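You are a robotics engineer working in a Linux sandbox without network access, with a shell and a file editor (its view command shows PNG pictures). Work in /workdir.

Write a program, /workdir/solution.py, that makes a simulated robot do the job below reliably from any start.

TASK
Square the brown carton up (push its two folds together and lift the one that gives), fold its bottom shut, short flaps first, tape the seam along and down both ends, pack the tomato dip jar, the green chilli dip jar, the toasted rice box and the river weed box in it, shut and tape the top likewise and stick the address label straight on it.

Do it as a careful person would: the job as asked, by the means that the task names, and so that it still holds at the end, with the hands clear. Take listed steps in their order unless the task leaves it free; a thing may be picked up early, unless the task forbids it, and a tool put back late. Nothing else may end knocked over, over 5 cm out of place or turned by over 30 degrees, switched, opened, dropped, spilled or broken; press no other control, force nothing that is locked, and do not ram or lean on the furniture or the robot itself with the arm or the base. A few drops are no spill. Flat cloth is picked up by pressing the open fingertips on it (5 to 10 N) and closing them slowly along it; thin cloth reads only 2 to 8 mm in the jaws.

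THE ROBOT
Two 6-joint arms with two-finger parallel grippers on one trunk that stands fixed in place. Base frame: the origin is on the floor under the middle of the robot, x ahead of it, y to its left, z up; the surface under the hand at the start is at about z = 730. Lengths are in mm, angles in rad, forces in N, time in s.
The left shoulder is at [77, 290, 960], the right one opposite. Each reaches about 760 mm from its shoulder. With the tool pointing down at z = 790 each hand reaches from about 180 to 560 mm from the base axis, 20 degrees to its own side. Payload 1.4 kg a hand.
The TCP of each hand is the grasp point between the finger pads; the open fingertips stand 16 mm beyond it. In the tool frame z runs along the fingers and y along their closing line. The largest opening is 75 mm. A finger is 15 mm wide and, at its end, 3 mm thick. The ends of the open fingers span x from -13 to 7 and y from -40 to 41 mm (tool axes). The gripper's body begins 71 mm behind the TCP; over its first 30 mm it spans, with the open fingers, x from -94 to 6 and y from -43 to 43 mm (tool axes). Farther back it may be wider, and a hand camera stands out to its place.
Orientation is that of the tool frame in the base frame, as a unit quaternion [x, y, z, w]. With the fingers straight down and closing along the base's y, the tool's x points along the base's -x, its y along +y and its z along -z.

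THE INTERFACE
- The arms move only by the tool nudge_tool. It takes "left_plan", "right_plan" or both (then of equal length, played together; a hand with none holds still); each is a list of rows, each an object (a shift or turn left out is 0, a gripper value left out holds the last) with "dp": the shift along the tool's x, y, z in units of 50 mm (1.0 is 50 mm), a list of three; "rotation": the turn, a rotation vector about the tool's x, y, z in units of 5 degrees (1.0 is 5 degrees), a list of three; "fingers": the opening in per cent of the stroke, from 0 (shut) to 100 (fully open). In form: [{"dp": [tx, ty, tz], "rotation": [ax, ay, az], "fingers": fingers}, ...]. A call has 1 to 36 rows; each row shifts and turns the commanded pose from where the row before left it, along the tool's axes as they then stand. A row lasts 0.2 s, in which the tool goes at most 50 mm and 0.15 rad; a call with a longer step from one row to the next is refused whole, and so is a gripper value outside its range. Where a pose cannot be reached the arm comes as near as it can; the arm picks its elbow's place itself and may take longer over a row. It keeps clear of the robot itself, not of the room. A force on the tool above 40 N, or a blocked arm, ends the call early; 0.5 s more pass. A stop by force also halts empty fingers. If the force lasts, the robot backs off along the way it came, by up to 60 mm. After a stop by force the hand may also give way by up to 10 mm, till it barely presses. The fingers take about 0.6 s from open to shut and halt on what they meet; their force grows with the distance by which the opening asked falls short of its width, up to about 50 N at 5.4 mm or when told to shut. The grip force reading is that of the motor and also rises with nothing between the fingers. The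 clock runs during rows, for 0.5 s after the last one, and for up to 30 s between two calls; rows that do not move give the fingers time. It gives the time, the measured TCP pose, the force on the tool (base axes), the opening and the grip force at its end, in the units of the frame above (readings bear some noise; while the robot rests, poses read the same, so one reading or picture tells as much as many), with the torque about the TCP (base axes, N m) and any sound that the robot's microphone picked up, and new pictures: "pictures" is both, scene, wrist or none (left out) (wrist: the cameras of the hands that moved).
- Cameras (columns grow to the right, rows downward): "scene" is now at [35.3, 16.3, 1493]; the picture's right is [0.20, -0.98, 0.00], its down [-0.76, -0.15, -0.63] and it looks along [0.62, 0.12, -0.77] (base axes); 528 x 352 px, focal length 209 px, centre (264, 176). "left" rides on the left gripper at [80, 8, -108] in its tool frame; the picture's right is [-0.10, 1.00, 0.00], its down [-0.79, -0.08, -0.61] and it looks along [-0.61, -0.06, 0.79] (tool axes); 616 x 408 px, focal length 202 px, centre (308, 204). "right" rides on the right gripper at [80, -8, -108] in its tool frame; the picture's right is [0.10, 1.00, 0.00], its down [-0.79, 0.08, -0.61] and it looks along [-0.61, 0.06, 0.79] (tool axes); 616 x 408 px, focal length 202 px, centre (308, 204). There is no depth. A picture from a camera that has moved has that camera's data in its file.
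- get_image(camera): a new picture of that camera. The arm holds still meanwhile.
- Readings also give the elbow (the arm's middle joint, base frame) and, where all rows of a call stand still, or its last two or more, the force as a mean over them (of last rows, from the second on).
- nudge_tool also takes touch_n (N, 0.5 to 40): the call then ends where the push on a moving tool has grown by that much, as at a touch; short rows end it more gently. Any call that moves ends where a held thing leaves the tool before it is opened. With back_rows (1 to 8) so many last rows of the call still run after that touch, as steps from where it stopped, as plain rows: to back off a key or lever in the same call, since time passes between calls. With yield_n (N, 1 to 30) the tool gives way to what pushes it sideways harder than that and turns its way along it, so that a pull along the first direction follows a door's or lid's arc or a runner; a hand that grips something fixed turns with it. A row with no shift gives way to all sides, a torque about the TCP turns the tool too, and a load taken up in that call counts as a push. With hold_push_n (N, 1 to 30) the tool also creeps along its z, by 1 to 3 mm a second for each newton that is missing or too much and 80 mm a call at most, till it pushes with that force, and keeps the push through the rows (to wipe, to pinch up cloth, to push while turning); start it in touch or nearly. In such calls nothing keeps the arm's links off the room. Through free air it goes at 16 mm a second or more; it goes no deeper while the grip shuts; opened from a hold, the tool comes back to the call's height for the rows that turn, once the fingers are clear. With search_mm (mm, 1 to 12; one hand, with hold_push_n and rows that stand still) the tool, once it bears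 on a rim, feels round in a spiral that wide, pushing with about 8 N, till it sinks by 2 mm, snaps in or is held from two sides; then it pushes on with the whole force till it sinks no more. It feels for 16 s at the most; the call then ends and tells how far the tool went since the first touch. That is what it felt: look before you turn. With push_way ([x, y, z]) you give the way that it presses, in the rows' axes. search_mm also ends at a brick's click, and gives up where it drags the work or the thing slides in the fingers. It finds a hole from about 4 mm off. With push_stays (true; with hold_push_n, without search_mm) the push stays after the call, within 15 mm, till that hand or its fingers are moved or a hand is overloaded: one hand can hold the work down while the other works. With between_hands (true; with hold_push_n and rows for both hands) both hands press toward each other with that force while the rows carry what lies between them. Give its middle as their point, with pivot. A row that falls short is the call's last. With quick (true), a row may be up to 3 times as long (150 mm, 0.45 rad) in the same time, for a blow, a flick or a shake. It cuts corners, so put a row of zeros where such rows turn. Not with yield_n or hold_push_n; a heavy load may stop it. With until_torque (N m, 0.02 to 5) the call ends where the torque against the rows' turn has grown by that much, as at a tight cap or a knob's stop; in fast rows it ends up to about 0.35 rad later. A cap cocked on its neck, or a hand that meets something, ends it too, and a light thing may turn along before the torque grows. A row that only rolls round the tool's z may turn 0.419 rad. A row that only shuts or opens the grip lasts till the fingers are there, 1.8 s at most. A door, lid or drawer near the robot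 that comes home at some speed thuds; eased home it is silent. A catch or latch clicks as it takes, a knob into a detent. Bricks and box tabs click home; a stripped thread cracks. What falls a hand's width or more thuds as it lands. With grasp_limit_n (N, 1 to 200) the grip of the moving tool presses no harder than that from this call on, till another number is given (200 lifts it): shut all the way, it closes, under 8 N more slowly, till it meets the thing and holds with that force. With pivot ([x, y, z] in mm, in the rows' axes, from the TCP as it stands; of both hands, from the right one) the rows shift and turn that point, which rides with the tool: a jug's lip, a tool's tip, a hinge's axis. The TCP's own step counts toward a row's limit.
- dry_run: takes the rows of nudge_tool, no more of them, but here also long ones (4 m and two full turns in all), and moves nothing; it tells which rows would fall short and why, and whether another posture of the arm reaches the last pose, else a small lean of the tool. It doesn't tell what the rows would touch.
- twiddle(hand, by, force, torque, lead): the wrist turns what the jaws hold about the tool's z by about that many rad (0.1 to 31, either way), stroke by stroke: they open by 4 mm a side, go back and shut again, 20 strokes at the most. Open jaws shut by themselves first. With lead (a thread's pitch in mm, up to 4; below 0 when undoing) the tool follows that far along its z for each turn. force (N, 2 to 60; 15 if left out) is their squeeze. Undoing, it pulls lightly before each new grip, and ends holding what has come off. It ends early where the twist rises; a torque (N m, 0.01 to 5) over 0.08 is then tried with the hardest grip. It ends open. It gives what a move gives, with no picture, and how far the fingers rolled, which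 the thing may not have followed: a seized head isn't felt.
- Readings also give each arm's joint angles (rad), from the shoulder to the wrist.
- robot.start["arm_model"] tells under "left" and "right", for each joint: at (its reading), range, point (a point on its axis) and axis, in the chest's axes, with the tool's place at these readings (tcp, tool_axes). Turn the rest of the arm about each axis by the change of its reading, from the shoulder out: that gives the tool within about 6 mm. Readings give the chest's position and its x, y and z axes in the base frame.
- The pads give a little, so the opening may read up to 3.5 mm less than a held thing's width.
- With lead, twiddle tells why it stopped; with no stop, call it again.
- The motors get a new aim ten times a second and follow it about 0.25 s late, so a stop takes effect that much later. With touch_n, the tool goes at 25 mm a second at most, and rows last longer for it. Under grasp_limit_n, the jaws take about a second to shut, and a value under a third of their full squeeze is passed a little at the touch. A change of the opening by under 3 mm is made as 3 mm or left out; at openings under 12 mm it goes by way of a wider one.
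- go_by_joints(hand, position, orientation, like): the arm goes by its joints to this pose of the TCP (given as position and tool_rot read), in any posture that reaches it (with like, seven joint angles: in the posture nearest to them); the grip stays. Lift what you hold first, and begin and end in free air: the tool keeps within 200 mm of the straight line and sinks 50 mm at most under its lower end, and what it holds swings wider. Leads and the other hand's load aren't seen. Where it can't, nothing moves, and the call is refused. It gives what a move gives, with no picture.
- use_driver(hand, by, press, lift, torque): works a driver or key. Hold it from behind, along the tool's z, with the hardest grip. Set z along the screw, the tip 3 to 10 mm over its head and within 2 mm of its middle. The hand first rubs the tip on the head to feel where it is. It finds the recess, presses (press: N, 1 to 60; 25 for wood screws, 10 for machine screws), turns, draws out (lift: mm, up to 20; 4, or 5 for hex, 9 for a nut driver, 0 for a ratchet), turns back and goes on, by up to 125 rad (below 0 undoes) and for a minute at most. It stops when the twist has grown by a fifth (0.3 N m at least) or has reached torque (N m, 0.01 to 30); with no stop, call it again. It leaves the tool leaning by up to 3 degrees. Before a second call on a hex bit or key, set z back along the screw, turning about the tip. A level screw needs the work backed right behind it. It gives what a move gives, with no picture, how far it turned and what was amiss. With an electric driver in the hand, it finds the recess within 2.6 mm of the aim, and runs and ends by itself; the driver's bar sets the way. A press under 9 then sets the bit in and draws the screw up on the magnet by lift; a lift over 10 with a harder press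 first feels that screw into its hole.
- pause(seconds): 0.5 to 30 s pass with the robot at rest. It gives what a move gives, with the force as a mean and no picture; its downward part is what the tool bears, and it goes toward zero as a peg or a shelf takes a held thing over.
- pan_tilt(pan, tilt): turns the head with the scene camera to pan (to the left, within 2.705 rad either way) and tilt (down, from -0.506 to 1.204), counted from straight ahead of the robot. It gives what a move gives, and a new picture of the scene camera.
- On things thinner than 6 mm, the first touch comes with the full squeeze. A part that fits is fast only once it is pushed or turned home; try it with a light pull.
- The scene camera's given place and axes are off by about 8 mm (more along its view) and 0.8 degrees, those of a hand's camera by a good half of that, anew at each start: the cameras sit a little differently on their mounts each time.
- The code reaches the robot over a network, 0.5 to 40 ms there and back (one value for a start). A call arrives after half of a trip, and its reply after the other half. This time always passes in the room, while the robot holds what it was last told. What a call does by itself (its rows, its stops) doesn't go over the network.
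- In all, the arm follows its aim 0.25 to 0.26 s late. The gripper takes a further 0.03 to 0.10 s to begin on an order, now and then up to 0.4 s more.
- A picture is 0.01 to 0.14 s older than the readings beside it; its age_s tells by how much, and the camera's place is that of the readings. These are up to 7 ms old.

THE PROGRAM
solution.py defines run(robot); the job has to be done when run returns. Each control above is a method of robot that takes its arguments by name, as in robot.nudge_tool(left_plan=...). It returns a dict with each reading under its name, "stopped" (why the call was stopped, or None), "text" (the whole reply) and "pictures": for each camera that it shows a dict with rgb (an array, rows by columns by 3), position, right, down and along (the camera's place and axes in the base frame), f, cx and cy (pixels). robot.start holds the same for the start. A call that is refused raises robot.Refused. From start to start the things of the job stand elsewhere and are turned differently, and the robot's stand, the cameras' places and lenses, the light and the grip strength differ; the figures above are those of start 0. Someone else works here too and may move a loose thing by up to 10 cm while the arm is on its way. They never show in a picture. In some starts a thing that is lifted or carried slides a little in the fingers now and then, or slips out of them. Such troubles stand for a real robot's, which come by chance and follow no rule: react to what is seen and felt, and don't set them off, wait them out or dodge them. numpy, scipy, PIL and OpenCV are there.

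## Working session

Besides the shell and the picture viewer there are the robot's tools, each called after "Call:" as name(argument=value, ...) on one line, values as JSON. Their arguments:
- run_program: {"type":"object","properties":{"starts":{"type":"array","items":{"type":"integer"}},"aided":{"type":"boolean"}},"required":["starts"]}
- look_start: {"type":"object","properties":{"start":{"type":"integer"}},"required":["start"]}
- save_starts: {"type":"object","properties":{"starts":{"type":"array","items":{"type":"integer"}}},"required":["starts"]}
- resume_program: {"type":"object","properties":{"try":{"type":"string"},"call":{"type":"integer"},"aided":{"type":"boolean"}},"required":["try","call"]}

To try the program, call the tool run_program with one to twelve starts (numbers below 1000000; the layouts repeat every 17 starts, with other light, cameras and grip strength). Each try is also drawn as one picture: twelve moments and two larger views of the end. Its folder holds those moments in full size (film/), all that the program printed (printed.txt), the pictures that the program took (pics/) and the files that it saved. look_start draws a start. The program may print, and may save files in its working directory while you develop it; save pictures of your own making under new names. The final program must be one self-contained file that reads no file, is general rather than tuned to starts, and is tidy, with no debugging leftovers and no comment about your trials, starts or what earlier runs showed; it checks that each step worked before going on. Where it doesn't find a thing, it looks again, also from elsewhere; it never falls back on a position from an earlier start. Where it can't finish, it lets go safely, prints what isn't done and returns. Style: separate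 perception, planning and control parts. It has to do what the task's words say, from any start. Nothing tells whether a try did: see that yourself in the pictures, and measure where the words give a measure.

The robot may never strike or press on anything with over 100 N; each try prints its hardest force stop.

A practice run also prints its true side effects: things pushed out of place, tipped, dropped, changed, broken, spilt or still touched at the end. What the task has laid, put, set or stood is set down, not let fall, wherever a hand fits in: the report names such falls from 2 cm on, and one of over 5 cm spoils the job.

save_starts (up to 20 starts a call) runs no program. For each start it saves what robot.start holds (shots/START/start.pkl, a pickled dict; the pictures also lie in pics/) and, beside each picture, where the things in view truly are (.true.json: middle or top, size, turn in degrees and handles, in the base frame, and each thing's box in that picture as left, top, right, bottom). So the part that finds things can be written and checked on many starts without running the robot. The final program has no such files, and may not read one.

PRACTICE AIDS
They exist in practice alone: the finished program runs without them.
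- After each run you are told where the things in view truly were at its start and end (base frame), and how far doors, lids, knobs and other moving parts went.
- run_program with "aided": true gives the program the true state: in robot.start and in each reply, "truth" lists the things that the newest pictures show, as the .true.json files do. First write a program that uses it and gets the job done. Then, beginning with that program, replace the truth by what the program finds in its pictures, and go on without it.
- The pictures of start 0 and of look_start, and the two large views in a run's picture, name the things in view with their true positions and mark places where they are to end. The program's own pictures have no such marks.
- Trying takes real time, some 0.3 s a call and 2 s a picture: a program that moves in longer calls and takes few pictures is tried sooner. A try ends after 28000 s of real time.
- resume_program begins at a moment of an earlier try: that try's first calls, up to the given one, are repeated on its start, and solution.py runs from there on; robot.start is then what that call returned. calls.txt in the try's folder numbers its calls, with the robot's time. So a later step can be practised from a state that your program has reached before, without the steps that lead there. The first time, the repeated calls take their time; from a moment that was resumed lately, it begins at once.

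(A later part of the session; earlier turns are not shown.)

```bash
cd /workdir && cat src/62_closing.py src/50_hands.py; tail -5 /tmp/fk/log5.txt
```

```text
    # ---------------------------------------------------------------- folding an end shut

    def fold_flaps(self, end):
        """Fold the short flaps in, then crease the long ones over them.

        The right flap is bent so far that it stays down. The left one is held down till a long flap covers it."""
        near, far = Carton.long_walls(end)
        if self.carton.flaps[far, end] < 20 or self.carton.flaps["left", end] < 66:
            self.fold_short_flaps(far, end)
        self.crease_flap(far, end)
        self.crease_flap(near, end)

    def fold_short_flaps(self, far, end):
        plan = self.plan
        self.crease_flap("left", end)
        self.crease_flap("right", end)
        hold = self.take_flap(far, end)
        if self.carton.flaps["right", end] < 72:
            self.leave_flap(self.push_flap("right", end, plan.OVERBENT, (52, 44)))
        fold = self.push_flap("left", end, plan.HELD_DOWN, (-30, -38))
        self.turn_flap(hold, far, end, plan.TUCKED)
        self.leave_flap(fold, 85)
        self.park(self.right)
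        self.turn_flap(hold, far, end, plan.TURNED)
        self.let_flap_go(hold, far, end)

    def crease_flap(self, wall, end):
        """Take a flap down by its edge. A push from straight above neither slides the carton nor shears it."""
        key, arm = (wall, end), self.right

        def plan(carton):
            touch = self.plan.crease(*key)
            return touch, lambda carton: {arm: Go(touch.pose(carton.flap(*key), 15 * Z), 0)}

        def along_arc(angles, weight):
            return [Go(touch.pose(carton.flap(*key, angle)), push=-weight(angle) * Z, at=touch.tip) for angle in angles]

        for least in (44, 34, 34, 34):
            if self.carton.flaps[key] > least:
                return
            carton, touch = self.approach("carton", plan, spread=Carton.LOOSE)
            start, rest = carton.flaps[key], Carton.rest_after(self.plan.CREASED)
            weight = lambda angle: np.interp(angle - start, (0, 30), (1 if start < 10 else 0.35, 1)) * carton.wall(wall)[1] / 26
            self.move(arm, [touch.pose(carton.flap(*key)), *along_arc([start], weight)], speed=50)
            self.move(arm, along_arc(np.linspace(start, self.plan.CREASED, 10)[1:], weight), speed=14)
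            back = along_arc(np.linspace(self.plan.CREASED, rest, 5)[1:], lambda angle: (angle - rest) / 14)
            self.move(arm, [*back, touch.pose(carton.flap(*key, rest), 30 * Z)], speed=70)
            self.locate(self.world.put(carton.folded({key: rest})), arm, spread=Carton.LOOSE)
        raise Trouble(f"the {wall} flap could not be creased")

    def push_flap(self, wall, end, target, alongs):
        """Push a creased flap further with the right hand, while the left one holds the carton and bears that push."""
        key, arm, holder = (wall, end), self.right, self.left

        def plan(carton):
            fold = self.plan.fold(*key, target, alongs)
            return fold, lambda carton: {arm: Go(fold.pose(carton, carton.flaps[key], 15), 0)}

        start, fold = self.approach("carton", plan, spread=Carton.LOOSE)
        angle, held, extra = start.flaps[key], holder.pose.p, 0.0
        self.move(arm, fold.pose(start, angle), speed=60)
        for _ in range(20):
            goal = min(angle + (13 if angle < 100 else 10), target + 5)
            pose, way = fold.pose(self.carton, goal), start.flap(*key, (angle + 2 * goal) / 3).R[:, 2]
            push = way * np.clip(Carton.bending_force(goal, start.flaps[key]) + extra, 0, 12)
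            self.bear({arm: Go(pose, push=push),
                       holder: Go(push=-push * (1, 1, 0) - 3.5 * Z, at=holder.goal.local(pose.p) / 2)}, speed=25)
            carton = start.at(start.pose.moved((holder.pose.p - held) * (1, 1, 0)))
            angle = carton.pushed_to(*key, arm.pose)
            self.world.put(carton.folded({key: angle}))
            extra += 0.3 * np.radians(goal - angle) * 60 / arm.lead_of(way, FINGERTIP)
            if angle > target - 1.5:
                return fold
        raise Trouble(f"the {wall} flap did not go down")

    def leave_flap(self, fold, rest=None):
        """Let a pushed flap come back to where it rests, and lift the fingers off it."""
        key, carton = (fold.wall, fold.end), self.carton
        rest = rest or Carton.rest_after(carton.flaps[key])
        way = [Go(fold.pose(carton, angle), push=0 * Z) for angle in np.linspace(carton.flaps[key], rest, 4)]
        self.move_all({self.right: way + [fold.pose(carton, rest, 40)], self.left: Go(push=-3.5 * Z, at=0 * Z)}, speed=80)
        self.world.put(carton.folded({key: rest}))

    def take_flap(self, wall, end):
        def plan(carton):
            hold = self.plan.flap_turn(wall, end)
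            return hold, lambda carton: {self.left: Go(hold.hover(carton.flap(wall, end)), hold.opening)}

        carton, hold = self.approach("carton", plan, spread=Carton.LOOSE)
        self.move(self.left, carton.flap(wall, end) * hold.pose, speed=80)
        self.grip_card(hold)
        return hold

    def turn_flap(self, hold, wall, end, angle, weight=4.5):
        """Turn a gripped flap about its hinge, with some weight on it to keep the carton in place."""
        carton, now = self.carton, self.carton.gripped_at(wall, end, hold.arm.goal)
        grip = carton.flap(wall, end, now).inverse() * hold.arm.goal
        self.move(hold.arm, [Go(carton.flap(wall, end, step) * grip, push=-weight * Z, at=0 * Z)
                             for step in np.linspace(now, angle, 5)[1:]], speed=40, spin=0.22)
        self.world.put(carton.folded({(wall, end): angle}))

    def let_flap_go(self, hold, wall, end):
        self.turn_flap(hold, wall, end, Carton.rest_after(self.carton.flaps[wall, end]), 0.0)
        self.release(Hold(hold.arm, hold.pose, 24, hold.way_in))

    def shut_flaps(self, stroke):
        """Press both long flaps down with the left hand's open fingers, and keep them down."""
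        end = stroke.end

        def plan(carton):
            touch = self.plan.shutting(stroke)
            return touch, lambda carton: {self.left: Go(touch.pose(carton.seam(end), 75 * Z), 75)}

        carton, touch = self.approach("carton", plan, spread=Carton.LOOSE)
        arm, seam, opening = self.left, carton.seam(end), 75
        for _ in range(16):
            height = seam.local(arm.pose(touch.tip))[2]
            if height < 9:
                self.bear({arm: Go(touch.pose(seam), 24, self.plan.holding(0 * Z), touch.tip)}, speed=70)
                self.world.put(carton.folded({(wall, end): 90 for wall in Carton.HINGE}))
                return touch
            opening = min(opening, np.interp(height, (4, 14, 24, 32, 38), (24, 32, 46, 60, 75)))
            push = arm.push + 0.9 * arm.error(touch.tip)
            self.move(arm, Go(touch.pose(seam, (height - 14) * Z), opening, push * min(1, 10.5 / norm(push)), touch.tip), speed=70)
        raise Trouble("the long flaps did not go down")


class Hands:
    """The moves that all steps are made of."""

    def __init__(self, rig):
        self.rig, self.left, self.right = rig, rig.left, rig.right
        self.world, self.origins = World(), {}
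        self.eyes, self.plan = Eyes(rig, self.world), LabellingPlanner(self.world, rig.left, rig.right)

    def move(self, arm, way, **options):
        self.rig.move(**{arm.name: way}, **options)

    def move_all(self, ways, **options):
        self.rig.move(**{arm.name: way for arm, way in ways.items()}, **options)

    def bear(self, legs, **options):
        self.rig.bear(**{arm.name: leg for arm, leg in legs.items()}, **options)

    def go(self, arm, to, opening=None, **room):
        """Take a hand through free air to a pose or a posture."""
        q = to if isinstance(to, np.ndarray) else arm.model.inverse(to)[0]
        widest = arm.opening if opening is None else max(opening, arm.opening)
        if np.abs(q - arm.q_goal).max() < 0.01 and opening is None:
            return
        space = self.plan.space(arm, widest, **room)
        if arm.held is None:
            space.held = np.vstack([hand_balls(part * widest)[:FINGER_BALLS] for part in (0, 0.5)])
        way = space.route(arm.q_goal, q)
        self.move(arm, [Go(posture, opening) for posture in way], speed=230, spin=0.7)
        if arm.adrift or np.abs(arm.q_goal - arm.q + arm.trim).max() > 0.02 or arm.trim.any():
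            self.rig.anchor(arm)

    def park(self, *arms):
        for arm in arms:
            self.go(arm, Planner.PARKS[arm.name])

    def locate(self, thing, *arms, **options):
        """A thing as it is now. If it is not seen, the hands make way and then look for it themselves."""
        seen = self.eyes.find(thing, *arms, **options)
        idle = [arm for arm in (self.right, self.left) if not arm.busy]
        if not seen and idle:
            self.park(*idle)
            seen = self.eyes.find(thing, **options)
        for arm in idle * (not seen):
            for q in self.plan.lookouts(arm, thing.pose.p, 2, (220, 380), 30):
                self.go(arm, q)
                seen = seen or self.eyes.find(thing, arm, **options)
            self.park(arm)
            if seen:
                break
        if not seen:
            raise Trouble(f"the {thing.name} was not found")
        return seen

    def approach(self, name, plan, **options):
        """Bring hands to their places before a thing, anew if it is then seen elsewhere.

        The plan takes the thing and gives what was chosen, and a function that gives for
        the thing a waypoint for each hand. Returns the thing and what was chosen."""
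        for _ in range(4):
            thing = self.world[name]
            chosen, hover = plan(thing)
            legs = hover(thing)
            self.park(*[arm for arm in (self.left, self.right) if arm not in legs and not arm.busy])
            for arm, leg in legs.items():
                self.go(arm, leg.to, leg.opening)
            goals = [arm.q_goal for arm in legs]
            seen = self.locate(thing, *legs, **options)
            length, angle = thing.pose.gap(seen.pose)
            if length < 14 and angle < 0.14 and all(arm.q_goal is q for arm, q in zip(legs, goals)):
                self.move_all(hover(seen), speed=80)
                self.rig.settle(*legs)
                return seen, chosen
        raise Trouble(f"the {name} does not stay in its place")

    def drag(self, start, goal, touches, force):
        """Press fingertips on a thing that they hover over, and lead its frame from a start to a goal."""
        def legs(frame, height, pushes):
            return {arm.name: Go(touch.pose(frame, height * Z), push=pushes[arm], at=touch.tip) for arm, touch in touches.items()}
        weight = {arm: -force * Z for arm in touches}
        self.rig.move(**legs(start, 0, {arm: 0 * Z for arm in touches}), speed=50)
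        self.rig.bear(**legs(start, 0, weight))
        count = 1 + int(max(norm(goal(touch.point) - start(touch.point)) for touch in touches.values()) / 30)
        frames = [slide(start, goal, part) for part in np.linspace(0, 1, count + 1)]
        friction = dict.fromkeys(touches, 0.4 * force)
        for before, after in zip(frames, frames[1:]):
            ways = {arm: unit(after(touch.point) - before(touch.point) + 1e-6 * X) for arm, touch in touches.items()}
            self.rig.move(**legs(after, 0, {arm: weight[arm] + friction[arm] * ways[arm] for arm in touches}), speed=80)
            for arm, touch in touches.items():
                friction[arm] = np.clip(friction[arm] + 0.7 * arm.error(touch.tip) @ ways[arm], 0, force)
        self.rig.bear(**{arm.name: Go(arm.pose, push=0 * Z, at=touch.tip) for arm, touch in touches.items()})
        self.move_all({arm: arm.goal.moved(30 * Z) for arm in touches})

    def grasp(self, thing, hold):
        """Close in on a thing that the hand hovers before, and grip it."""
        arm, pose = hold.arm, thing.pose * hold.pose
        self.move(arm, pose.backed(20), speed=110)
        self.rig.settle(arm, within=1.5, tries=1)
        self.move(arm, pose, speed=60)
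        self.rig.grip(arm, 0, grasp_limit_n=thing.SQUEEZE)

    def pick(self, thing, hold):
        arm = hold.arm
        self.grasp(thing, hold)
        if abs(arm.width - thing.GIRTH) > 8:
            self.release(hold)
            raise Trouble(f"the grip missed the {thing.name}")
        arm.take(thing, Hold(arm, hold.pose, min(hold.opening, 64), hold.way_in))
        self.origins[thing.name] = self.world.things.pop(thing.name).pose
        self.move(arm, arm.pose.moved(30 * Z), speed=80)

    def set_down(self, arm, goal, height=30):
        """Carry what a hand holds to a pose and let it go there."""
        thing, hold = arm.holds
        pose = goal * hold.settled(0.5)
        self.go(arm, pose.moved(height * Z))
        self.rig.settle(arm, within=1.5)
        self.move(arm, pose.moved(-3 * Z), speed=50)
        arm.unload()
        self.move(arm, pose)
        self.release(hold)
        return self.world.put(thing.at(goal))

    def lift_off(self, arm, touch):
        """Ease a pressing fingertip and raise it."""
        self.bear({arm: Go(arm.pose, push=0 * Z, at=touch.tip)})
        self.move(arm, arm.goal.moved(30 * Z))

    def release(self, hold):
        arm = hold.arm
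        self.rig.grip(arm, hold.opening)
        arm.holds = arm.held = None
        arm.unload()
        self.move(arm, arm.goal.backed(hold.way_in), speed=110)

    def grip_card(self, hold):
        self.rig.grip(hold.arm, 0, grasp_limit_n=Carton.SQUEEZE)
        if not 1.0 < hold.arm.width < 6:
            self.release(hold)
            raise Trouble("the grip missed the flap")
        hold.arm.holds = (self.world["carton"], hold)
[86]      L [ 439. -189.  944.] lag[ 0. -0.  0.] w30.0
[87]      L [ 410. -153.  983.] lag[ 0. -0.  0.] w30.0
[87] find ['left'] carton [ 490. -130.  854.] yaw -50 Y[   0.    0. -100.] sh 87  | moved [0. 0. 0.] | TRUE None
[87] == up1
[87] !! fold1 Trouble('no way was found to crease the left flap') fold_flaps:2775 fold_short_flaps:2781 crease_flap:2807 approach:2407 plan:2798 wrapped:3308 crease:1726 choose:1281 best_of:1276
```

```bash
cd /workdir && cat src/45_eyes.py; cat lib.py; sed -n 120,200p devh.py
```

```text
class Eyes:
    """Takes pictures and keeps the world up to date with them."""
    HEAD = ((-0.25, 0.95), (0.3, 0.85), (-0.8, 1.0))

    def __init__(self, rig, world):
        self.rig, self.world = rig, world

    def screened(self, views, name):
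        for view in views:
            view.screens = self.world.solids("table", "surroundings", "label feeder", name)
        return views

    def allowed(self, name):
        """A test for places at which a thing of that name may be."""
        others = self.world.solids("table", "surroundings", "carton", name)
        return lambda point: self.world.table.in_use(point) and (
            name == "address label" or distance(others, vec(*point[:2], TABLE + 20)) > 0)

    def search(self, view, thing):
        fit = search(self.screened([view], thing.name)[0], thing, self.allowed(thing.name))
        return fit and fit.thing

    def fit(self, views, thing, spread=leeway(10, 6), reach=20):
        """The thing near where it is thought to be, or None."""
        fit = Fit(self.screened(views, thing.name), thing, spread, reach)
        return fit if fit.quality > 0.6 and fit.count > 10 else None

    def find(self, thing, *arms, spread=leeway(10, 6)):
        """A thing as some hands' cameras and the scene camera show it now, or None."""
        views = [self.rig.look(arm.name) for arm in arms]
        fit = self.fit(views, thing, spread) if views and not isinstance(thing, Carton) else None
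        if fit is None or fit.count < 25:
            views.append(self.rig.look("scene"))
            fit = self.fit(views, thing, spread)
        for view in views[::-1] * (fit is None):
            guess = self.search(view, thing)
            fit = guess and self.fit(views, guess, spread)
            if fit:
                break
        return fit and self.world.put(fit.thing)

    def refresh(self):
        """Note which of the loose things that the scene camera sees have been moved."""
        view = self.rig.look("scene")
        for name in ("tape gun", *[good.name for good in GOODS]):
            if name in self.world.things and not self.fit([view], self.world[name], leeway(3, 3), 8):
                self.world.put(self.search(view, self.world[name]) or self.world[name])

    def find_tumbled(self, carton):
        """The squared carton, however it has come to rest. Of equally good guesses, the least turned is taken."""
        view = self.screened([self.rig.look("scene")], carton.name)[0]
        fits = [search(view, guess, self.allowed(carton.name), range(-45, 46, 9)) for guess in carton.tumbled()]
        return max(filter(None, fits), key=lambda fit: fit.quality - carton.pose.gap(fit.thing.pose)[1] / 40, default=None)

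    def check_grip(self, arm):
        """See how a thing has slid in the fingers. Tells whether it was seen there."""
        thing, hold = arm.holds
        if arm.lost_hold:
            raise Trouble(f"the {thing.name} slipped out of the fingers")
        arm.held = None
        views = [self.rig.look(arm.name), self.rig.look("scene")]
        expected = Gripped(thing, hold.pose, arm.pose)
        fit = self.fit(views, expected, thing.SLIP, 14)
        arm.take(thing.at((fit.thing if fit else expected).pose), hold)
        return fit is not None

    def taped_share(self, camera, end, side):
        """The part of an end's seam (side 0), or of its tail on the right (-1) or the left (1) wall, that shows tape.

        Tape is less blue than the card beside it, in any light."""
        view = self.rig.look(camera)
        fit = self.fit([view], self.world["carton"], leeway(4, 2), 10)
        seam = (fit.thing if fit else self.world["carton"]).seam(end)
        x, y, z = grid([side * Carton.HALF[0]], (-12, 12), range(-12, -37, -8)) if side else grid(range(-90, 91, 10), (-12, 12), [0])
        track, beside = seam(np.column_stack([x, y, z])), seam(np.column_stack([x, 4 * y, z]))
        seen, warmth = view.sees(track) & view.sees(beside), -np.diff(view.chroma())[..., 0]
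        if seen.mean() < 0.5:
            raise Trouble("the tape could not be seen")
        track, beside = (view.sample(warmth, view.project(points[seen])[0]) for points in (track, beside))
        return np.mean(track - np.median(beside) > 0.17)

    def find_table(self):
        """Find the table and what can be seen on it. Returns the picture."""
        for pan, tilt in self.HEAD:
            self.rig.call("pan_tilt", pan=pan, tilt=tilt)
            view = self.rig.look("scene")
            try:
                self.world.set_table(Table(view))
            except Trouble:
                continue
            for kind in (Carton(), Gun(), Label(), *GOODS):
                self.discover(view, kind)
            return view
        raise Trouble("the table was not found")

    def discover(self, view, kind):
        thing = self.search(view, kind)
        if isinstance(thing, Carton):
            thing = right_way_round(view, thing)
        if isinstance(thing, Label):
            thing = thing.at(thing.pose * Pose(R=rz(180 * (thing.pose.R[:, 1] @ self.world.table.pose.R[:, 0] < 0))))
            self.world.put(thing.feeder())
        return thing and self.world.put(thing)

    def calibrate(self, first, views):
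        """Calibrate with the things that stayed put from a first scene picture to now. False if the carton did not."""
        last, things = self.rig.look("scene"), []
        for name in ("carton", "tape gun", "address label", *[good.name for good in GOODS]):
            fits = [name in self.world.things and self.fit([view], self.world[name]) for view in (first, last)]
            if all(fits) and np.all(np.less(fits[0].thing.pose.gap(fits[1].thing.pose), (4, 0.1))):
                things.append(self.world[name])
            elif name == "carton":
                return False
        views, before = [first, *views], first.pose
        first.screens = []
        if len(self.rig.calibration.fit(views, things[:1], 18)) < 0.6 * len(views):
            return False
        for thing in things[1:]:
            thing.pose = Pose(first.at_height(first.project(thing.pose.p, before)[0], thing.pose.p[2]), thing.pose.R)
        for doubt in (5, 2):
            self.rig.calibration.fit(views, things, doubt)
        if "address label" in self.world.things:
            self.world.put(self.world["address label"].feeder())
        for arm in self.rig.arms.values():
            arm.q_goal = arm.model.true_joints(arm.q_command)
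        return True
import glob,pickle,sys,time,json,warnings
warnings.filterwarnings('ignore')
exec(''.join(open(f).read() for f in sorted(glob.glob('/workdir/src/*.py')))+open('/workdir/devh.py').read())
def views(run):
    out=[]
    for d in pickle.load(open(glob.glob(f'/workdir/runs/{run}*/views.pkl')[0],'rb')):
        v=object.__new__(View); v.screens=[]; vars(v).update(unplain(d)); v.cache={}; out.append(v)
    return out
def job(run,mark):
    """a Job in the state of a run's mark, without a robot"""
    global RESUME
    RESUME=(glob.glob(f'/workdir/runs/{run}*')[0].split('/')[-1],mark)
    class R: start=None
    return DevJob(R())
def rect(v,F,xr,yr,z=0,sc=3,g=20):
    """picture of view v on plane z of frame F; x right, y up"""
    xs=np.arange(xr[0],xr[1],1/sc); ys=np.arange(yr[1],yr[0],-1/sc)
    P=np.stack([*np.meshgrid(xs,ys),np.full((len(ys),len(xs)),z)],-1)
    uv=(v.project(F(P))[0]-.5).astype(np.float32)
    im=cv2.remap(np.ascontiguousarray(v.rgb[...,::-1]),uv[...,0],uv[...,1],cv2.INTER_CUBIC)
    if not g: return im
    ov=im.copy()
    for x in range(int(np.ceil(xr[0]/g))*g,int(xr[1]),g):
        u=int((x-xr[0])*sc); cv2.line(ov,(u,0),(u,im.shape[0]),(0,255,255),1); cv2.putText(im,str(x),(u+1,10),0,.35,(255,0,0))
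    for y in range(int(np.ceil(yr[0]/g))*g,int(yr[1]),g):
        u=int((yr[1]-y)*sc); cv2.line(ov,(0,u),(im.shape[1],u),(0,255,255),1); cv2.putText(im,str(y),(0,u-1),0,.35,(255,0,0))
    return cv2.addWeighted(ov,.25,im,.75,0)
def draw(f,i=0,sc=2,pad=15):
    s=f.sightings[i]; im=cv2.resize(s.view.rgb[...,::-1],None,fx=sc,fy=sc,interpolation=cv2.INTER_CUBIC)
    for p,g,fo,t in zip(s.pixels,s.good,s.found,s.pixels+s.shifts[:,None]*s.normals):
        cv2.circle(im,tuple(((p*sc-.5)*4).astype(int).tolist()),4,(0,255,255) if g else (0,0,255) if fo else (255,0,0),-1,cv2.LINE_AA,2)
    if not len(s.pixels): return im
    lo=np.maximum(s.pixels.min(0)-pad,0)*sc; hi=(s.pixels.max(0)+pad)*sc
    return im[int(lo[1]):int(hi[1]),int(lo[0]):int(hi[0])]
def sheet(ims,cols,w,h,out='/workdir/pics/a.png'):
    o=[]
    for im in ims:
        k=min(w/im.shape[1],h/im.shape[0]); im=cv2.resize(np.ascontiguousarray(im),None,fx=k,fy=k,interpolation=cv2.INTER_AREA if k<1 else cv2.INTER_CUBIC)[:h,:w]; c=np.zeros((h,w,3),np.uint8); c[:im.shape[0],:im.shape[1]]=im; o.append(c)
    o+=[o[0]*0]*(-len(o)%cols); cv2.imwrite(out,np.vstack([np.hstack(o[i:i+cols]) for i in range(0,len(o),cols)]))
def world(s):
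    w=World(); vars(w).update(unplain(pickle.load(open('/workdir/worlds.pkl','rb'))[s])); return w
def planner(s):
    st=pickle.load(open(f'/workdir/shots/{s}/start.pkl','rb')); L,R=Arm('left',st),Arm('right',st); ARMS.update(left=L,right=R)
    for a in (L,R): a.q_goal=a.model.inverse(Planner.PARKS[a.name])[0]
    return LabellingPlanner(world(s),L,R)
def topmap(w,extra=(),title='',k=.3,pts=()):
    def px(p): return np.stack([(380-p[...,1])*k,(860-p[...,0])*k],-1).astype(np.int32)
    im=np.full((int(760*k),int(1060*k),3),255,np.uint8)
    def poly(P,col,t=1): cv2.polylines(im,[cv2.convexHull(px(P))],True,col,t,cv2.LINE_AA)
    cv2.fillConvexPoly(im,cv2.convexHull(px(w.table.pose(np.c_[Solid.CORNERS[:,:2]*w.table.half,np.zeros(8)]))),(215,240,215))
    f,sp=w.table.leaflet; cv2.line(im,*[tuple(px(f((0,y,0))).tolist()) for y in(-sp/2,sp/2)],(0,0,0),2)
    for so in extra: poly(so.vertices(),(230,170,170))
    for n,t in w.things.items():
        if n in('table','surroundings'): continue
        col=(0,0,255) if 'tomato' in n else (0,160,0) if 'chilli' in n else (0,190,220) if 'rice' in n else (160,160,0) if 'weed' in n else (30,90,160) if n=='carton' else (100,100,100)
        for so in t.solids(): poly(so.vertices(),col,2 if t.name in [g.name for g in GOODS] else 1)
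    for p in pts: cv2.circle(im,tuple(px(p).tolist()),1,(255,0,255),-1)
    for y in(300,-300): cv2.circle(im,tuple(px(vec(110,y)).tolist()),4,(0,0,0),-1)
    cv2.putText(im,str(title),(5,18),0,.6,(0,0,0),2); cv2.rectangle(im,(0,0),(im.shape[1]-1,im.shape[0]-1),(0,0,0)); return im
def fk(s,mark='fail'):
    """planner in the state of a fake run's mark"""
    P=planner(s); vars(P.world).update(unplain(pickle.load(open(f'/tmp/fk/snaps{s}.pkl','rb'))[mark]['world'])); return P
            except Exception as e:
                log(traceback.format_exc()) if not isinstance(e, Trouble) else 0
                log("!!", self._names.get(words, words), repr(e)[:150], *[f"{f.name}:{f.lineno}" for f in traceback.extract_tb(e.__traceback__)[1:]])
                if self.attempt + 1 >= TRIES: raise SystemExit
                raise
        done = super().persist(words, logged, *details)
        if done and words in self._names: self.mark(self._names[words], False)
        return done

    def peek(self, tag="", cam="scene"):
        self.rig.look(cam); log(tag, "TRUE", describe(true_carton(self.rig.seen)))

    def save(self):
        pickle.dump(self.snaps, open("snaps.pkl", "wb")); pickle.dump(self.rig.views, open("views.pkl", "wb"))
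        open("log.txt", "w").write("\n".join(LOG) + "\n"); print("calls", DevRig.n)


def _trace(cls, *names):
    for name in names:
        def wrapped(self, *a, _f=getattr(cls, name), _n=name, **k):
            t = time.process_time(); r = _f(self, *a, **k)
            log("plan", _n, f"{time.process_time() - t:.1f}s", brief(r)); return r
        setattr(cls, name, wrapped)


def brief(r):
    if isinstance(r, Pose): return f"<{r.p.round(0)} x{(100 * r.R[:, 0]).round(0)} z{(100 * r.R[:, 2]).round(0)}>"
    if isinstance(r, Hold): return f"Hold({r.arm.name} {brief(r.pose)} {r.opening})"
    if isinstance(r, Touch): return f"Touch({r.point} z{(100 * r.R[:, 2]).round(0)} x{(100 * r.R[:, 0]).round(0)})"
    if isinstance(r, Fold): return f"Fold({r.wall} {r.along} z{(100 * r.R[:, 2]).round(0)} x{(100 * r.R[:, 0]).round(0)})"
    if isinstance(r, Stroke): return f"Stroke({brief(r.hold)} {r.last[0][2]})"
    if isinstance(r, dict): return " ".join(brief(v) for v in r.values())
    if isinstance(r, (list, tuple)): return " ".join(brief(v) for v in r)
    return str(r)


_trace(ClosingPlanner, "crease", "fold", "flap_turn")
_trace(PackingPlanner, "packing", "staging")
_trace(LabellingPlanner, "label_grip", "dab")
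_trace(Eyes, "taped_share", "check_grip")
_trace(TapingPlanner, "stroke", "gun_turn", "steadying", "shutting")
_trace(Planner, *[n for n, f in vars(Planner).items() if callable(f) and not isinstance(f, staticmethod) and n not in
                  ("__init__", "other", "space", "lookouts", "press", "picks", "free_spots", "fold_demands", "squaring_room", "work_room", "pick_demand", "carry", "retreat", "stopovers", "tipping")])


def run(robot):
    j = DevJob(robot)
    try: main(j)
    except SystemExit:
        print([l for l in LOG if "!!" in l][-1]); j.snaps["fail"] = dict(n=DevRig.n, world=plain(vars(j.world)))
    except Exception as e:
        log(traceback.format_exc()); say("!!", repr(e), *[f"{f.name}:{f.lineno}" for f in traceback.extract_tb(e.__traceback__)[2:]])
        j.snaps["fail"] = dict(n=DevRig.n, world=plain(vars(j.world)))
    finally: j.save()


def main(j): say("undone", j.do())


RESUME = STOP = None
TRIES = 9
START = 5
```

```bash
cd /workdir && grep -n "self.space(\|plan.space(" src/*.py | grep -v "other=" | cut -c1-190; grep -n "busy" src/*.py | cut -c1-170; grep -n "plan move_away\|plan pull\|plan upend\|==\|!!" /tmp/fk/log4.txt | cut -c1-200
```

```text
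src/35_plans.py:70:        ends, space = arm.goal.backed(back[:, None]).moved(up[:, None] * Z), self.space(arm)
src/35_plans.py:82:        demand = Demand(self.space(arm), [Pose(eye, R) * arm.model.mount().inverse()], room, 0.15)
src/36_closing.py:41:        space = self.space(self.right, 0, skip=[carton.name])
src/39_label.py:31:        space = self.space(self.right, 0, touch=[self.world["carton"]], skip=["address label"])
src/50_hands.py:26:        space = self.plan.space(arm, widest, **room)
src/40_control.py:79:    def busy(self):
src/50_hands.py:41:        idle = [arm for arm in (self.right, self.left) if not arm.busy]
src/50_hands.py:65:            self.park(*[arm for arm in (self.left, self.right) if arm not in legs and not arm.busy])
4:[4] == survey
8:[4] plan move_away 1.0s Hold(left <[ 0.  0. 62.] x[-100.    0.    0.] z[   0.    0. -100.]> 75) <[405. 123. 730.] x[100.  -0.   0.] z[ -0.   0. 100.]>
22:[15] plan move_away 1.1s Hold(left <[ 0.  0. 62.] x[-50. -87.   0.] z[   0.    0. -100.]> 75) <[540. 123. 730.] x[87. 50.  0.] z[ -0.  -0. 100.]>
54:[38] plan move_away 0.8s None
55:[38] plan pull 0.1s <Arm object at 0x7f6a25508b90> Touch([ 4.9  3.4 40. ] z[ 63.  12. -77.] x[  5. -99. -11.]) <[ 610. -305.  730.] x[96. 27. -0.] z[  0.  -0. 100.]>
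73:[53] plan move_away 1.1s Hold(right <[ 0.  0. 36.] x[  5.  97. -25.] z[ 20. -26. -94.]> 75) <[ 495. -582.  730.] x[ 97. -25.  -0.] z[  0.  -0. 100.]>
123:[97] == square
124:[97] plan upend 0.2s back Hold(left <[ 0. 53.  0.] x[-77. -64.   0.] z[ 64. -77.   0.]> 70) -28.0 <[500. -70. 854.] x[ 91. -42.   0.] z[42. 91.  0.]>
136:[106] plan move_away 0.3s Hold(right <[ 0.  0. 36.] x[  -0. -100.    0.] z[   0.    0. -100.]> 59.0) <[ 405. -312.  730.] x[ 97. -25.  -0.] z[  0.  -0. 100.]>
151:[118] plan move_away 0.2s None
152:[118] plan move_away 0.3s None
153:[118] plan pull 0.3s <Arm object at 0x7f6a255381a0> Touch([ 1.5 -5.8 35. ] z[ 46. -19. -87.] x[-88.   0. -47.]) <[551.  51. 730.] x[-20.  98.  -0.] z[ -0.   0. 100.]>
167:[129] plan move_away 0.3s None
168:[129] plan move_away 0.3s None
169:[129] plan pull 0.4s <Arm object at 0x7f6a255381a0> Touch([-1.5  5.8 35. ] z[ 31. -45. -84.] x[-95. -21. -24.]) <[591.  71. 730.] x[-20.  98.  -0.] z[ -0.   0. 100.]>
181:[138] plan move_away 0.2s None
182:[138] plan move_away 0.3s None
183:[138] plan pull 0.3s <Arm object at 0x7f6a255381a0> Touch([ 1.5 -5.8 35. ] z[ 46. -19. -87.] x[-88.   0. -47.]) <[551.  51. 730.] x[-20.  98.  -0.] z[ -0.   0. 100.]>
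196:[148] plan move_away 0.3s None
197:[148] plan move_away 0.3s None
198:[148] plan pull 0.4s <Arm object at 0x7f6a255381a0> Touch([-1.5  5.8 35. ] z[ 31. -45. -84.] x[-95. -21. -24.]) <[591.  71. 730.] x[-20.  98.  -0.] z[ -0.   0. 100.]>
210:[157] plan move_away 0.2s None
211:[157] plan move_away 0.3s None
212:[157] plan pull 0.3s <Arm object at 0x7f6a255381a0> Touch([ 1.5 -5.8 35. ] z[ 46. -19. -87.] x[-88.   0. -47.]) <[551.  51. 730.] x[-20.  98.  -0.] z[ -0.   0. 100.]>
225:[167] plan move_away 0.3s None
226:[167] plan move_away 0.3s None
227:[167] plan pull 0.4s <Arm object at 0x7f6a255381a0> Touch([-1.5  5.8 35. ] z[ 31. -45. -84.] x[-95. -21. -24.]) <[591.  71. 730.] x[-20.  98.  -0.] z[ -0.   0. 100.]>
239:[176] plan move_away 0.2s None
240:[176] plan move_away 0.3s None
241:[176] plan pull 0.2s <Arm object at 0x7f6a255381a0> Touch([ 1.5 -5.8 35. ] z[ 46. -19. -87.] x[-88.   0. -47.]) <[551.  51. 730.] x[-20.  98.  -0.] z[ -0.   0. 100.]>
254:[186] plan move_away 0.3s None
255:[186] plan move_away 0.3s None
256:[186] plan pull 0.4s <Arm object at 0x7f6a255381a0> Touch([-1.5  5.8 35. ] z[ 31. -45. -84.] x[-95. -21. -24.]) <[591.  71. 730.] x[-20.  98.  -0.] z[ -0.   0. 100.]>
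268:[195] plan move_away 0.2s None
269:[195] plan move_away 0.3s None
270:[195] plan pull 0.3s <Arm object at 0x7f6a255381a0> Touch([ 1.5 -5.8 35. ] z[ 46. -19. -87.] x[-88.   0. -47.]) <[551.  51. 730.] x[-20.  98.  -0.] z[ -0.   0. 100.]>
283:[205] !! up1 Trouble('the table could not be cleared') set_up:2691 bring_to_place:2754 clear:2555
```

```bash
cd /workdir && cat src/37_taping.py src/63_taping.py
```

```text
class Stroke:
    """The way of the gun's roller over a shut end: up the right wall, along the seam and down the left wall.

    A step is: along the seam, height over it, the gun's tilt, the way of pressing (90 is down), and the force.
    The roller goes round the corners unloaded, since the soft arm would let it snap over them.
    At the end the gun tilts till its blade cuts the tape."""
    FORCE, WEIGHT = 5.5, 7.5

    def __init__(self, end, hold, tilt):
        self.end, self.hold, force, weight = end, hold, self.FORCE, self.WEIGHT
        self.waiting = ((-165, -45, -8, 0, 0),)
        self.first = ((-145, -60, -8, 0, 0), (-120.5, -60, -8, 0, 0), (-120.5, -60, -8, 0, force), (-120.5, -36, -8, 0, force),
                      (-120.5, -13, -8, 0, force), (-120.5, -13, -8, 0, 0), (-123, 24, -8, 0, 0), (-92, 24, -8, 90, 0),
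                      (-92, 13, -8, 90, 0), (-92, 13, -8, 90, weight), (-60, 13, -4, 90, weight), (-20, 13, 0, 90, weight))
        self.middle = ((20, 13, 18, 90, weight), (58, 13, 37, 90, weight), (80, 13, 48, 90, weight), (96, 13, 56, 90, weight),
                       (96, 14, 57, 90, 0), (124, 16, (57 + tilt) / 2, 90, 0), (124, -14, tilt, 180, 0))
        low = np.maximum(tilt - 8, 57)
        self.last = ((120.5, -14, tilt, 180, 0), (120.5, -14, tilt, 180, force), (120.5, -38, (tilt + low) / 2, 180, force),
                     (120.5, -62, low, 180, force), (120.5, -62, 45, 180, 4), (125, -62, 33, 180, 4), (125, -62, 33, 180, 0))
        self.leaving = ((160, -50, 35, 180, 0),)

    def poses(self, carton, steps):
        """The tool's poses at some steps."""
        seam, turns = carton.seam(self.end), [ry(step[2]) @ axes(Y, -Z) for step in steps]
        return [seam * Pose(vec(step[0], 0, step[1]) - R @ Gun.ROLLER, R) * self.hold.pose for step, R in zip(steps, turns)]


class TapingPlanner(ClosingPlanner):
    """Plans the work with the tape gun, which the right hand holds from behind."""
    HOLDING, LIGHT = 9.5, 2.0

    @staticmethod
    def gun_grips(along, yaw, pitch):
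        return Pose(np.stack(np.broadcast_arrays(along, -16.0, 27.0), -1), down(yaw, pitch))

    def gun_demand(self, poses):
        """The right hand takes up or lays down the gun."""
        space = self.space(self.right, 55, touch=[World.TOP], skip=["tape gun"], other=None)
        space.held = None
        return Demand(space, [poses.backed(70), poses, poses.moved(30 * Z)], 10, 0.15)

    def stroke(self, end):
        """The stroke that is within reach with a hold near the gun's weight, and its handle low under the left arm."""
        along, pitch, tilt = grid((-62, -76, -90), range(-8, -33, -6), (58, 66, 74, 82))
        strokes = Stroke(end, Hold(self.right, self.gun_grips(along, 180, pitch), 55, 70), tilt)
        poses = strokes.poses(self.world["carton"], strokes.waiting + strokes.first[::6] + strokes.middle[::2] + strokes.last[::3] + strokes.leaving)
        demand = Demand(self.space(self.right, 22, skip=["tape gun"], other=None), poses, 20, 0.25)
        row = choose("lead the tape gun", [demand], -along / 200 - pitch / 400 - tilt / 100)
        return Stroke(end, Hold(self.right, strokes.hold.pose[row], 55, 70), tilt[row])

    def takes_gun(self, hold):
        return bool(ranked([self.gun_demand(Pose.stack([self.world["tape gun"].pose * hold.pose]))], 0))

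    def gun_turn(self, goals, costs=0, demands=()):
        """A hold from ahead on the gun, and the one of some poses to which it is carried."""
        gun, options = self.world["tape gun"], []
        along, pitch = grid((-48, -60), (0, 15, 30, 45))
        grips, cost = self.gun_grips(along, 0, pitch), np.abs(pitch - 25) / 200 - along / 200
        for row, merit in ranked([self.gun_demand(gun.pose * grips)], cost, len(cost)):
            options += [(score + merit, Hold(self.right, grips[row], 55, 70), goals[i])
                        for i, score in ranked([self.gun_demand(goals * grips[row]), *demands], costs)]
        return best_of(options, "turn the tape gun")

    def gun_turn_for(self, hold):
        """How to turn the gun so that it can be taken with a hold from behind."""
        gun = self.world["tape gun"]
        dx, dy, yaw = grid(range(-90, 241, 30), range(-120, 91, 30), range(20, 91, 10))
        goals = Pose(gun.pose(Gun.BALANCE) + np.column_stack([dx, dy, 0 * dx]), rz(yaw)) * Pose(-Gun.BALANCE)
        gap = gun.gap([*self.world.solids("table", gun.name), self.work_room(self.place_of(self.world["carton"]))[0]], goals)
        inset = self.world.table.inset(goals[:, None](vec(Gun.ROLL, Gun.ROLLER, (-30, -3, 0)))).min(1)
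        cost = np.hypot(dx, dy) / 600 + yaw / 400 + np.maximum(0, 40 - gap) / 100 + np.maximum(0, 50 - inset) / 100
        return self.gun_turn(goals, np.where((gap > 8) & (inset > 15), cost, np.inf), [self.gun_demand(goals * hold.pose)])

    def beside_gun(self, what, touch, opening, cost, stroke, steps, presses):
        """The best of some touches of the left hand on a shut end, while the gun is at some steps.

        The robot keeps its arms apart by their commands, which lead the pressing hands by far."""
        carton, left, right = self.world["carton"].sealed(stroke.end), self.left, self.right
        seam, poses = carton.seam(stroke.end), stroke.poses(carton, steps)
        demands = [Demand(self.space(left, opening, touch=[carton], other=joined(right.balls(poses, 22))),
                          [touch.pose(seam, 25 * Z), touch.pose(seam)], 15, 0.2)]
        for press, least in presses:
            other = body_balls(right.model, right.model.inverse(right.model.leading(
                Pose.stack(poses), press, stroke.hold.pose.local(Gun.ROLLER)))[0], 22)
            leading = left.model.leading(touch.pose(seam), self.holding(press, least), touch.tip)
            demands.append(Demand(Space(left.model, 0, [], other=joined(other)), [leading], 55, 0.05))
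        strain = left.model.strain(left.model.lead(demands[0].q[:, 1], self.holding(press), touch.tip))[:, 0]
        row = choose(what, demands, cost + strain / 4 + 3 * np.maximum(0, strain - 1) + slipperiness(touch.R, -Z))
        return Touch(touch.point[row], touch.R[row], touch.tip[row])

    def shutting(self, stroke):
        """The left hand's fingertips astride the seam, where they hold both long flaps down."""
        seam = self.world["carton"].seam(stroke.end)
        along, lean = grid((55, 70, 85), range(20, 41, 4))
        R = seam.R @ axes(np.column_stack([-sin(lean), 0 * lean, -cos(lean)]), X)
        touch = Touch(np.column_stack([along, 0 * along, 0 * along]), R, np.tile((6.5, 0, 16), (len(R), 1)))
        presses = ((0 * X, self.HOLDING), (-Stroke.WEIGHT * Z, self.HOLDING))
        return self.beside_gun("hold the flaps shut", touch, 60, along / 500 - lean / 100, stroke, stroke.first[-1:], presses)

    def steadying(self, stroke):
        """A left fingertip on the shut end, which holds the carton against the roller on its left wall."""
        seam = self.world["carton"].seam(stroke.end)
        turns = aims(self.left, seam.p, range(10, 71, 10), range(-60, 61, 15))
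        turns = turns[slipperiness(turns, -Z) < 1.5]
        along, aside, row = grid((-25, 0, 25, 50), (-10, -30, -50), range(len(turns)))
        R = turns[row.astype(int)]
        touch = Touch(np.column_stack([along, aside, 0 * along]), R, foremost(R, -Z))
        presses = ((0 * X, self.LIGHT), (-Stroke.FORCE * seam.R[:, 0], self.LIGHT))
        return self.beside_gun("steady the carton", touch, 0, -aside / 200, stroke, stroke.last[::3], presses)

    def holding(self, press, least=HOLDING):
        """The left hand's force on the carton while the roller presses on it. The table bears the rest."""
        sideways = press * (1, 1, 0)
        return -np.interp(norm(sideways), (0, Stroke.FORCE), (least, self.HOLDING)) * Z - 0.72 * sideways

    # ---------------------------------------------------------------- taping

    def take_gun(self, plan):
        """Pick the gun up. The plan gives a hold and anything else, and that is returned."""
        def approach(gun):
            hold, _ = chosen = plan()
            return chosen, lambda gun: {hold.arm: Go(hold.hover(gun.pose), hold.opening)}

        gun, (hold, rest) = self.approach("tape gun", approach)
        self.gun_home = self.gun_home or gun.pose
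        self.pick(gun, hold)
        return rest

    def lay_gun(self, goal):
        self.locate(self.set_down(self.right, goal), self.right)

    def tape(self, end):
        """Shut the long flaps and tape them: up the right wall, along the seam and down the left wall."""
        plan, right = self.plan, self.right
        stroke = plan.stroke(end)
        if not plan.takes_gun(stroke.hold):
            self.lay_gun(self.take_gun(lambda: plan.gun_turn_for(stroke.hold)))
        rest = self.take_gun(lambda: (stroke.hold, self.world["tape gun"].pose))
        stroke.hold = right.holds[1]
        self.go(right, stroke.poses(self.carton, stroke.waiting)[0])
        touch = self.shut_flaps(stroke)
        self.go(right, stroke.poses(self.carton, stroke.first)[0])
        self.rig.settle(right)
        self.eyes.check_grip(right)
        self.lead_gun(stroke, touch)
        self.lay_gun(rest)
        self.check_tape(end)

    def check_tape(self, end):
        """Look at the seam and at both tails. If the seam is bare, the long flaps have risen again."""
        shut = self.carton
        self.park(self.right)
        self.world.put(shut.sealed(end))
        seam, shares = shut.seam(end), [self.eyes.taped_share("scene", end, 0)]
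        if shares[0] < 0.3:
            self.world.put(shut.folded({(wall, end): Carton.rest_after(90) for wall in Carton.long_walls(end)}))
        for arm, side in ((self.right, -1), (self.left, 1)) * bool(shares[0] > 0.92):
            self.go(arm, self.plan.lookouts(arm, seam((108 * side, 0, -30)), 1, (150, 240), 30, 1.2 * side * seam.R[:, 0])[0])
            shares.append(self.eyes.taped_share(arm.name, end, side))
            self.park(arm)
        if len(shares) < 3 or min(shares) < 0.7:
            raise Trouble(f"the tape on the {end} has a gap")

    def return_gun(self):
        def at_home():
            return self.gun_home is None or np.all(np.less(self.world["tape gun"].pose.gap(self.gun_home), (25, 0.25)))

        if not at_home():
            self.lay_gun(self.take_gun(lambda: self.plan.gun_turn(Pose.stack([self.gun_home]))))
        if not at_home():
            raise Trouble("the tape gun is not in its place")

    def lead_gun(self, stroke, shutting):
        """The left hand holds the flaps shut till the tape does, and then the carton while its left wall is taped."""
        plan, left = self.plan, self.left
        self.roll(stroke, stroke.first, shutting, plan.HOLDING)
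        self.lift_off(left, shutting)
        self.park(left)
        self.roll(stroke, stroke.middle)
        steadying, seam = plan.steadying(stroke), self.carton.seam(stroke.end)
        self.go(left, steadying.pose(seam, 25 * Z), 0)
        self.rig.settle(left, within=2)
        self.move(left, [steadying.pose(seam), Go(push=-plan.LIGHT * Z, at=steadying.tip)], speed=50)
        self.roll(stroke, stroke.last, steadying, plan.LIGHT)
        self.lift_off(left, steadying)
        self.park(left)
        self.roll(stroke, stroke.leaving)

    def roll(self, stroke, steps, touch=None, least=0):
        """Lead the gun's roller through some steps. The left hand, if it has a touch on the carton, bears the roller's push.

        If the carton gives way to the roller all the same, the rest of the stroke follows it."""
        arm, drag, given = self.right, 0.3, 0 * X
        roller = stroke.hold.pose.local(Gun.ROLLER)
        for step in steps:
            angle, force = step[3:]
            inward, ahead = vec((cos(angle), 0, -sin(angle)), (sin(angle), 0, cos(angle))) @ self.carton.seam(stroke.end).R.T
            if not force:
                self.world.put(self.carton.at(self.carton.pose.moved(given)))
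            legs = {arm: Go(stroke.poses(self.carton, [step])[0], push=force * inward + drag * (force > 0) * ahead, at=roller)}
            if touch:
                legs[self.left] = Go(push=self.plan.holding(force * inward, least), at=touch.tip)
            self.bear(legs, speed=45)
            lag = arm.goal(roller) - arm.pose(roller)
            drag = np.clip(drag + 0.6 * (lag @ ahead) / arm.lead_of(ahead, roller), 0, 2)
            given = inward * (force > 0 and angle != 90) * np.interp(-lag @ inward, (2, 6, 50), (0, 9, 53))
            if norm(lag + given) > 28:
                raise Trouble("the roller left its way")
```

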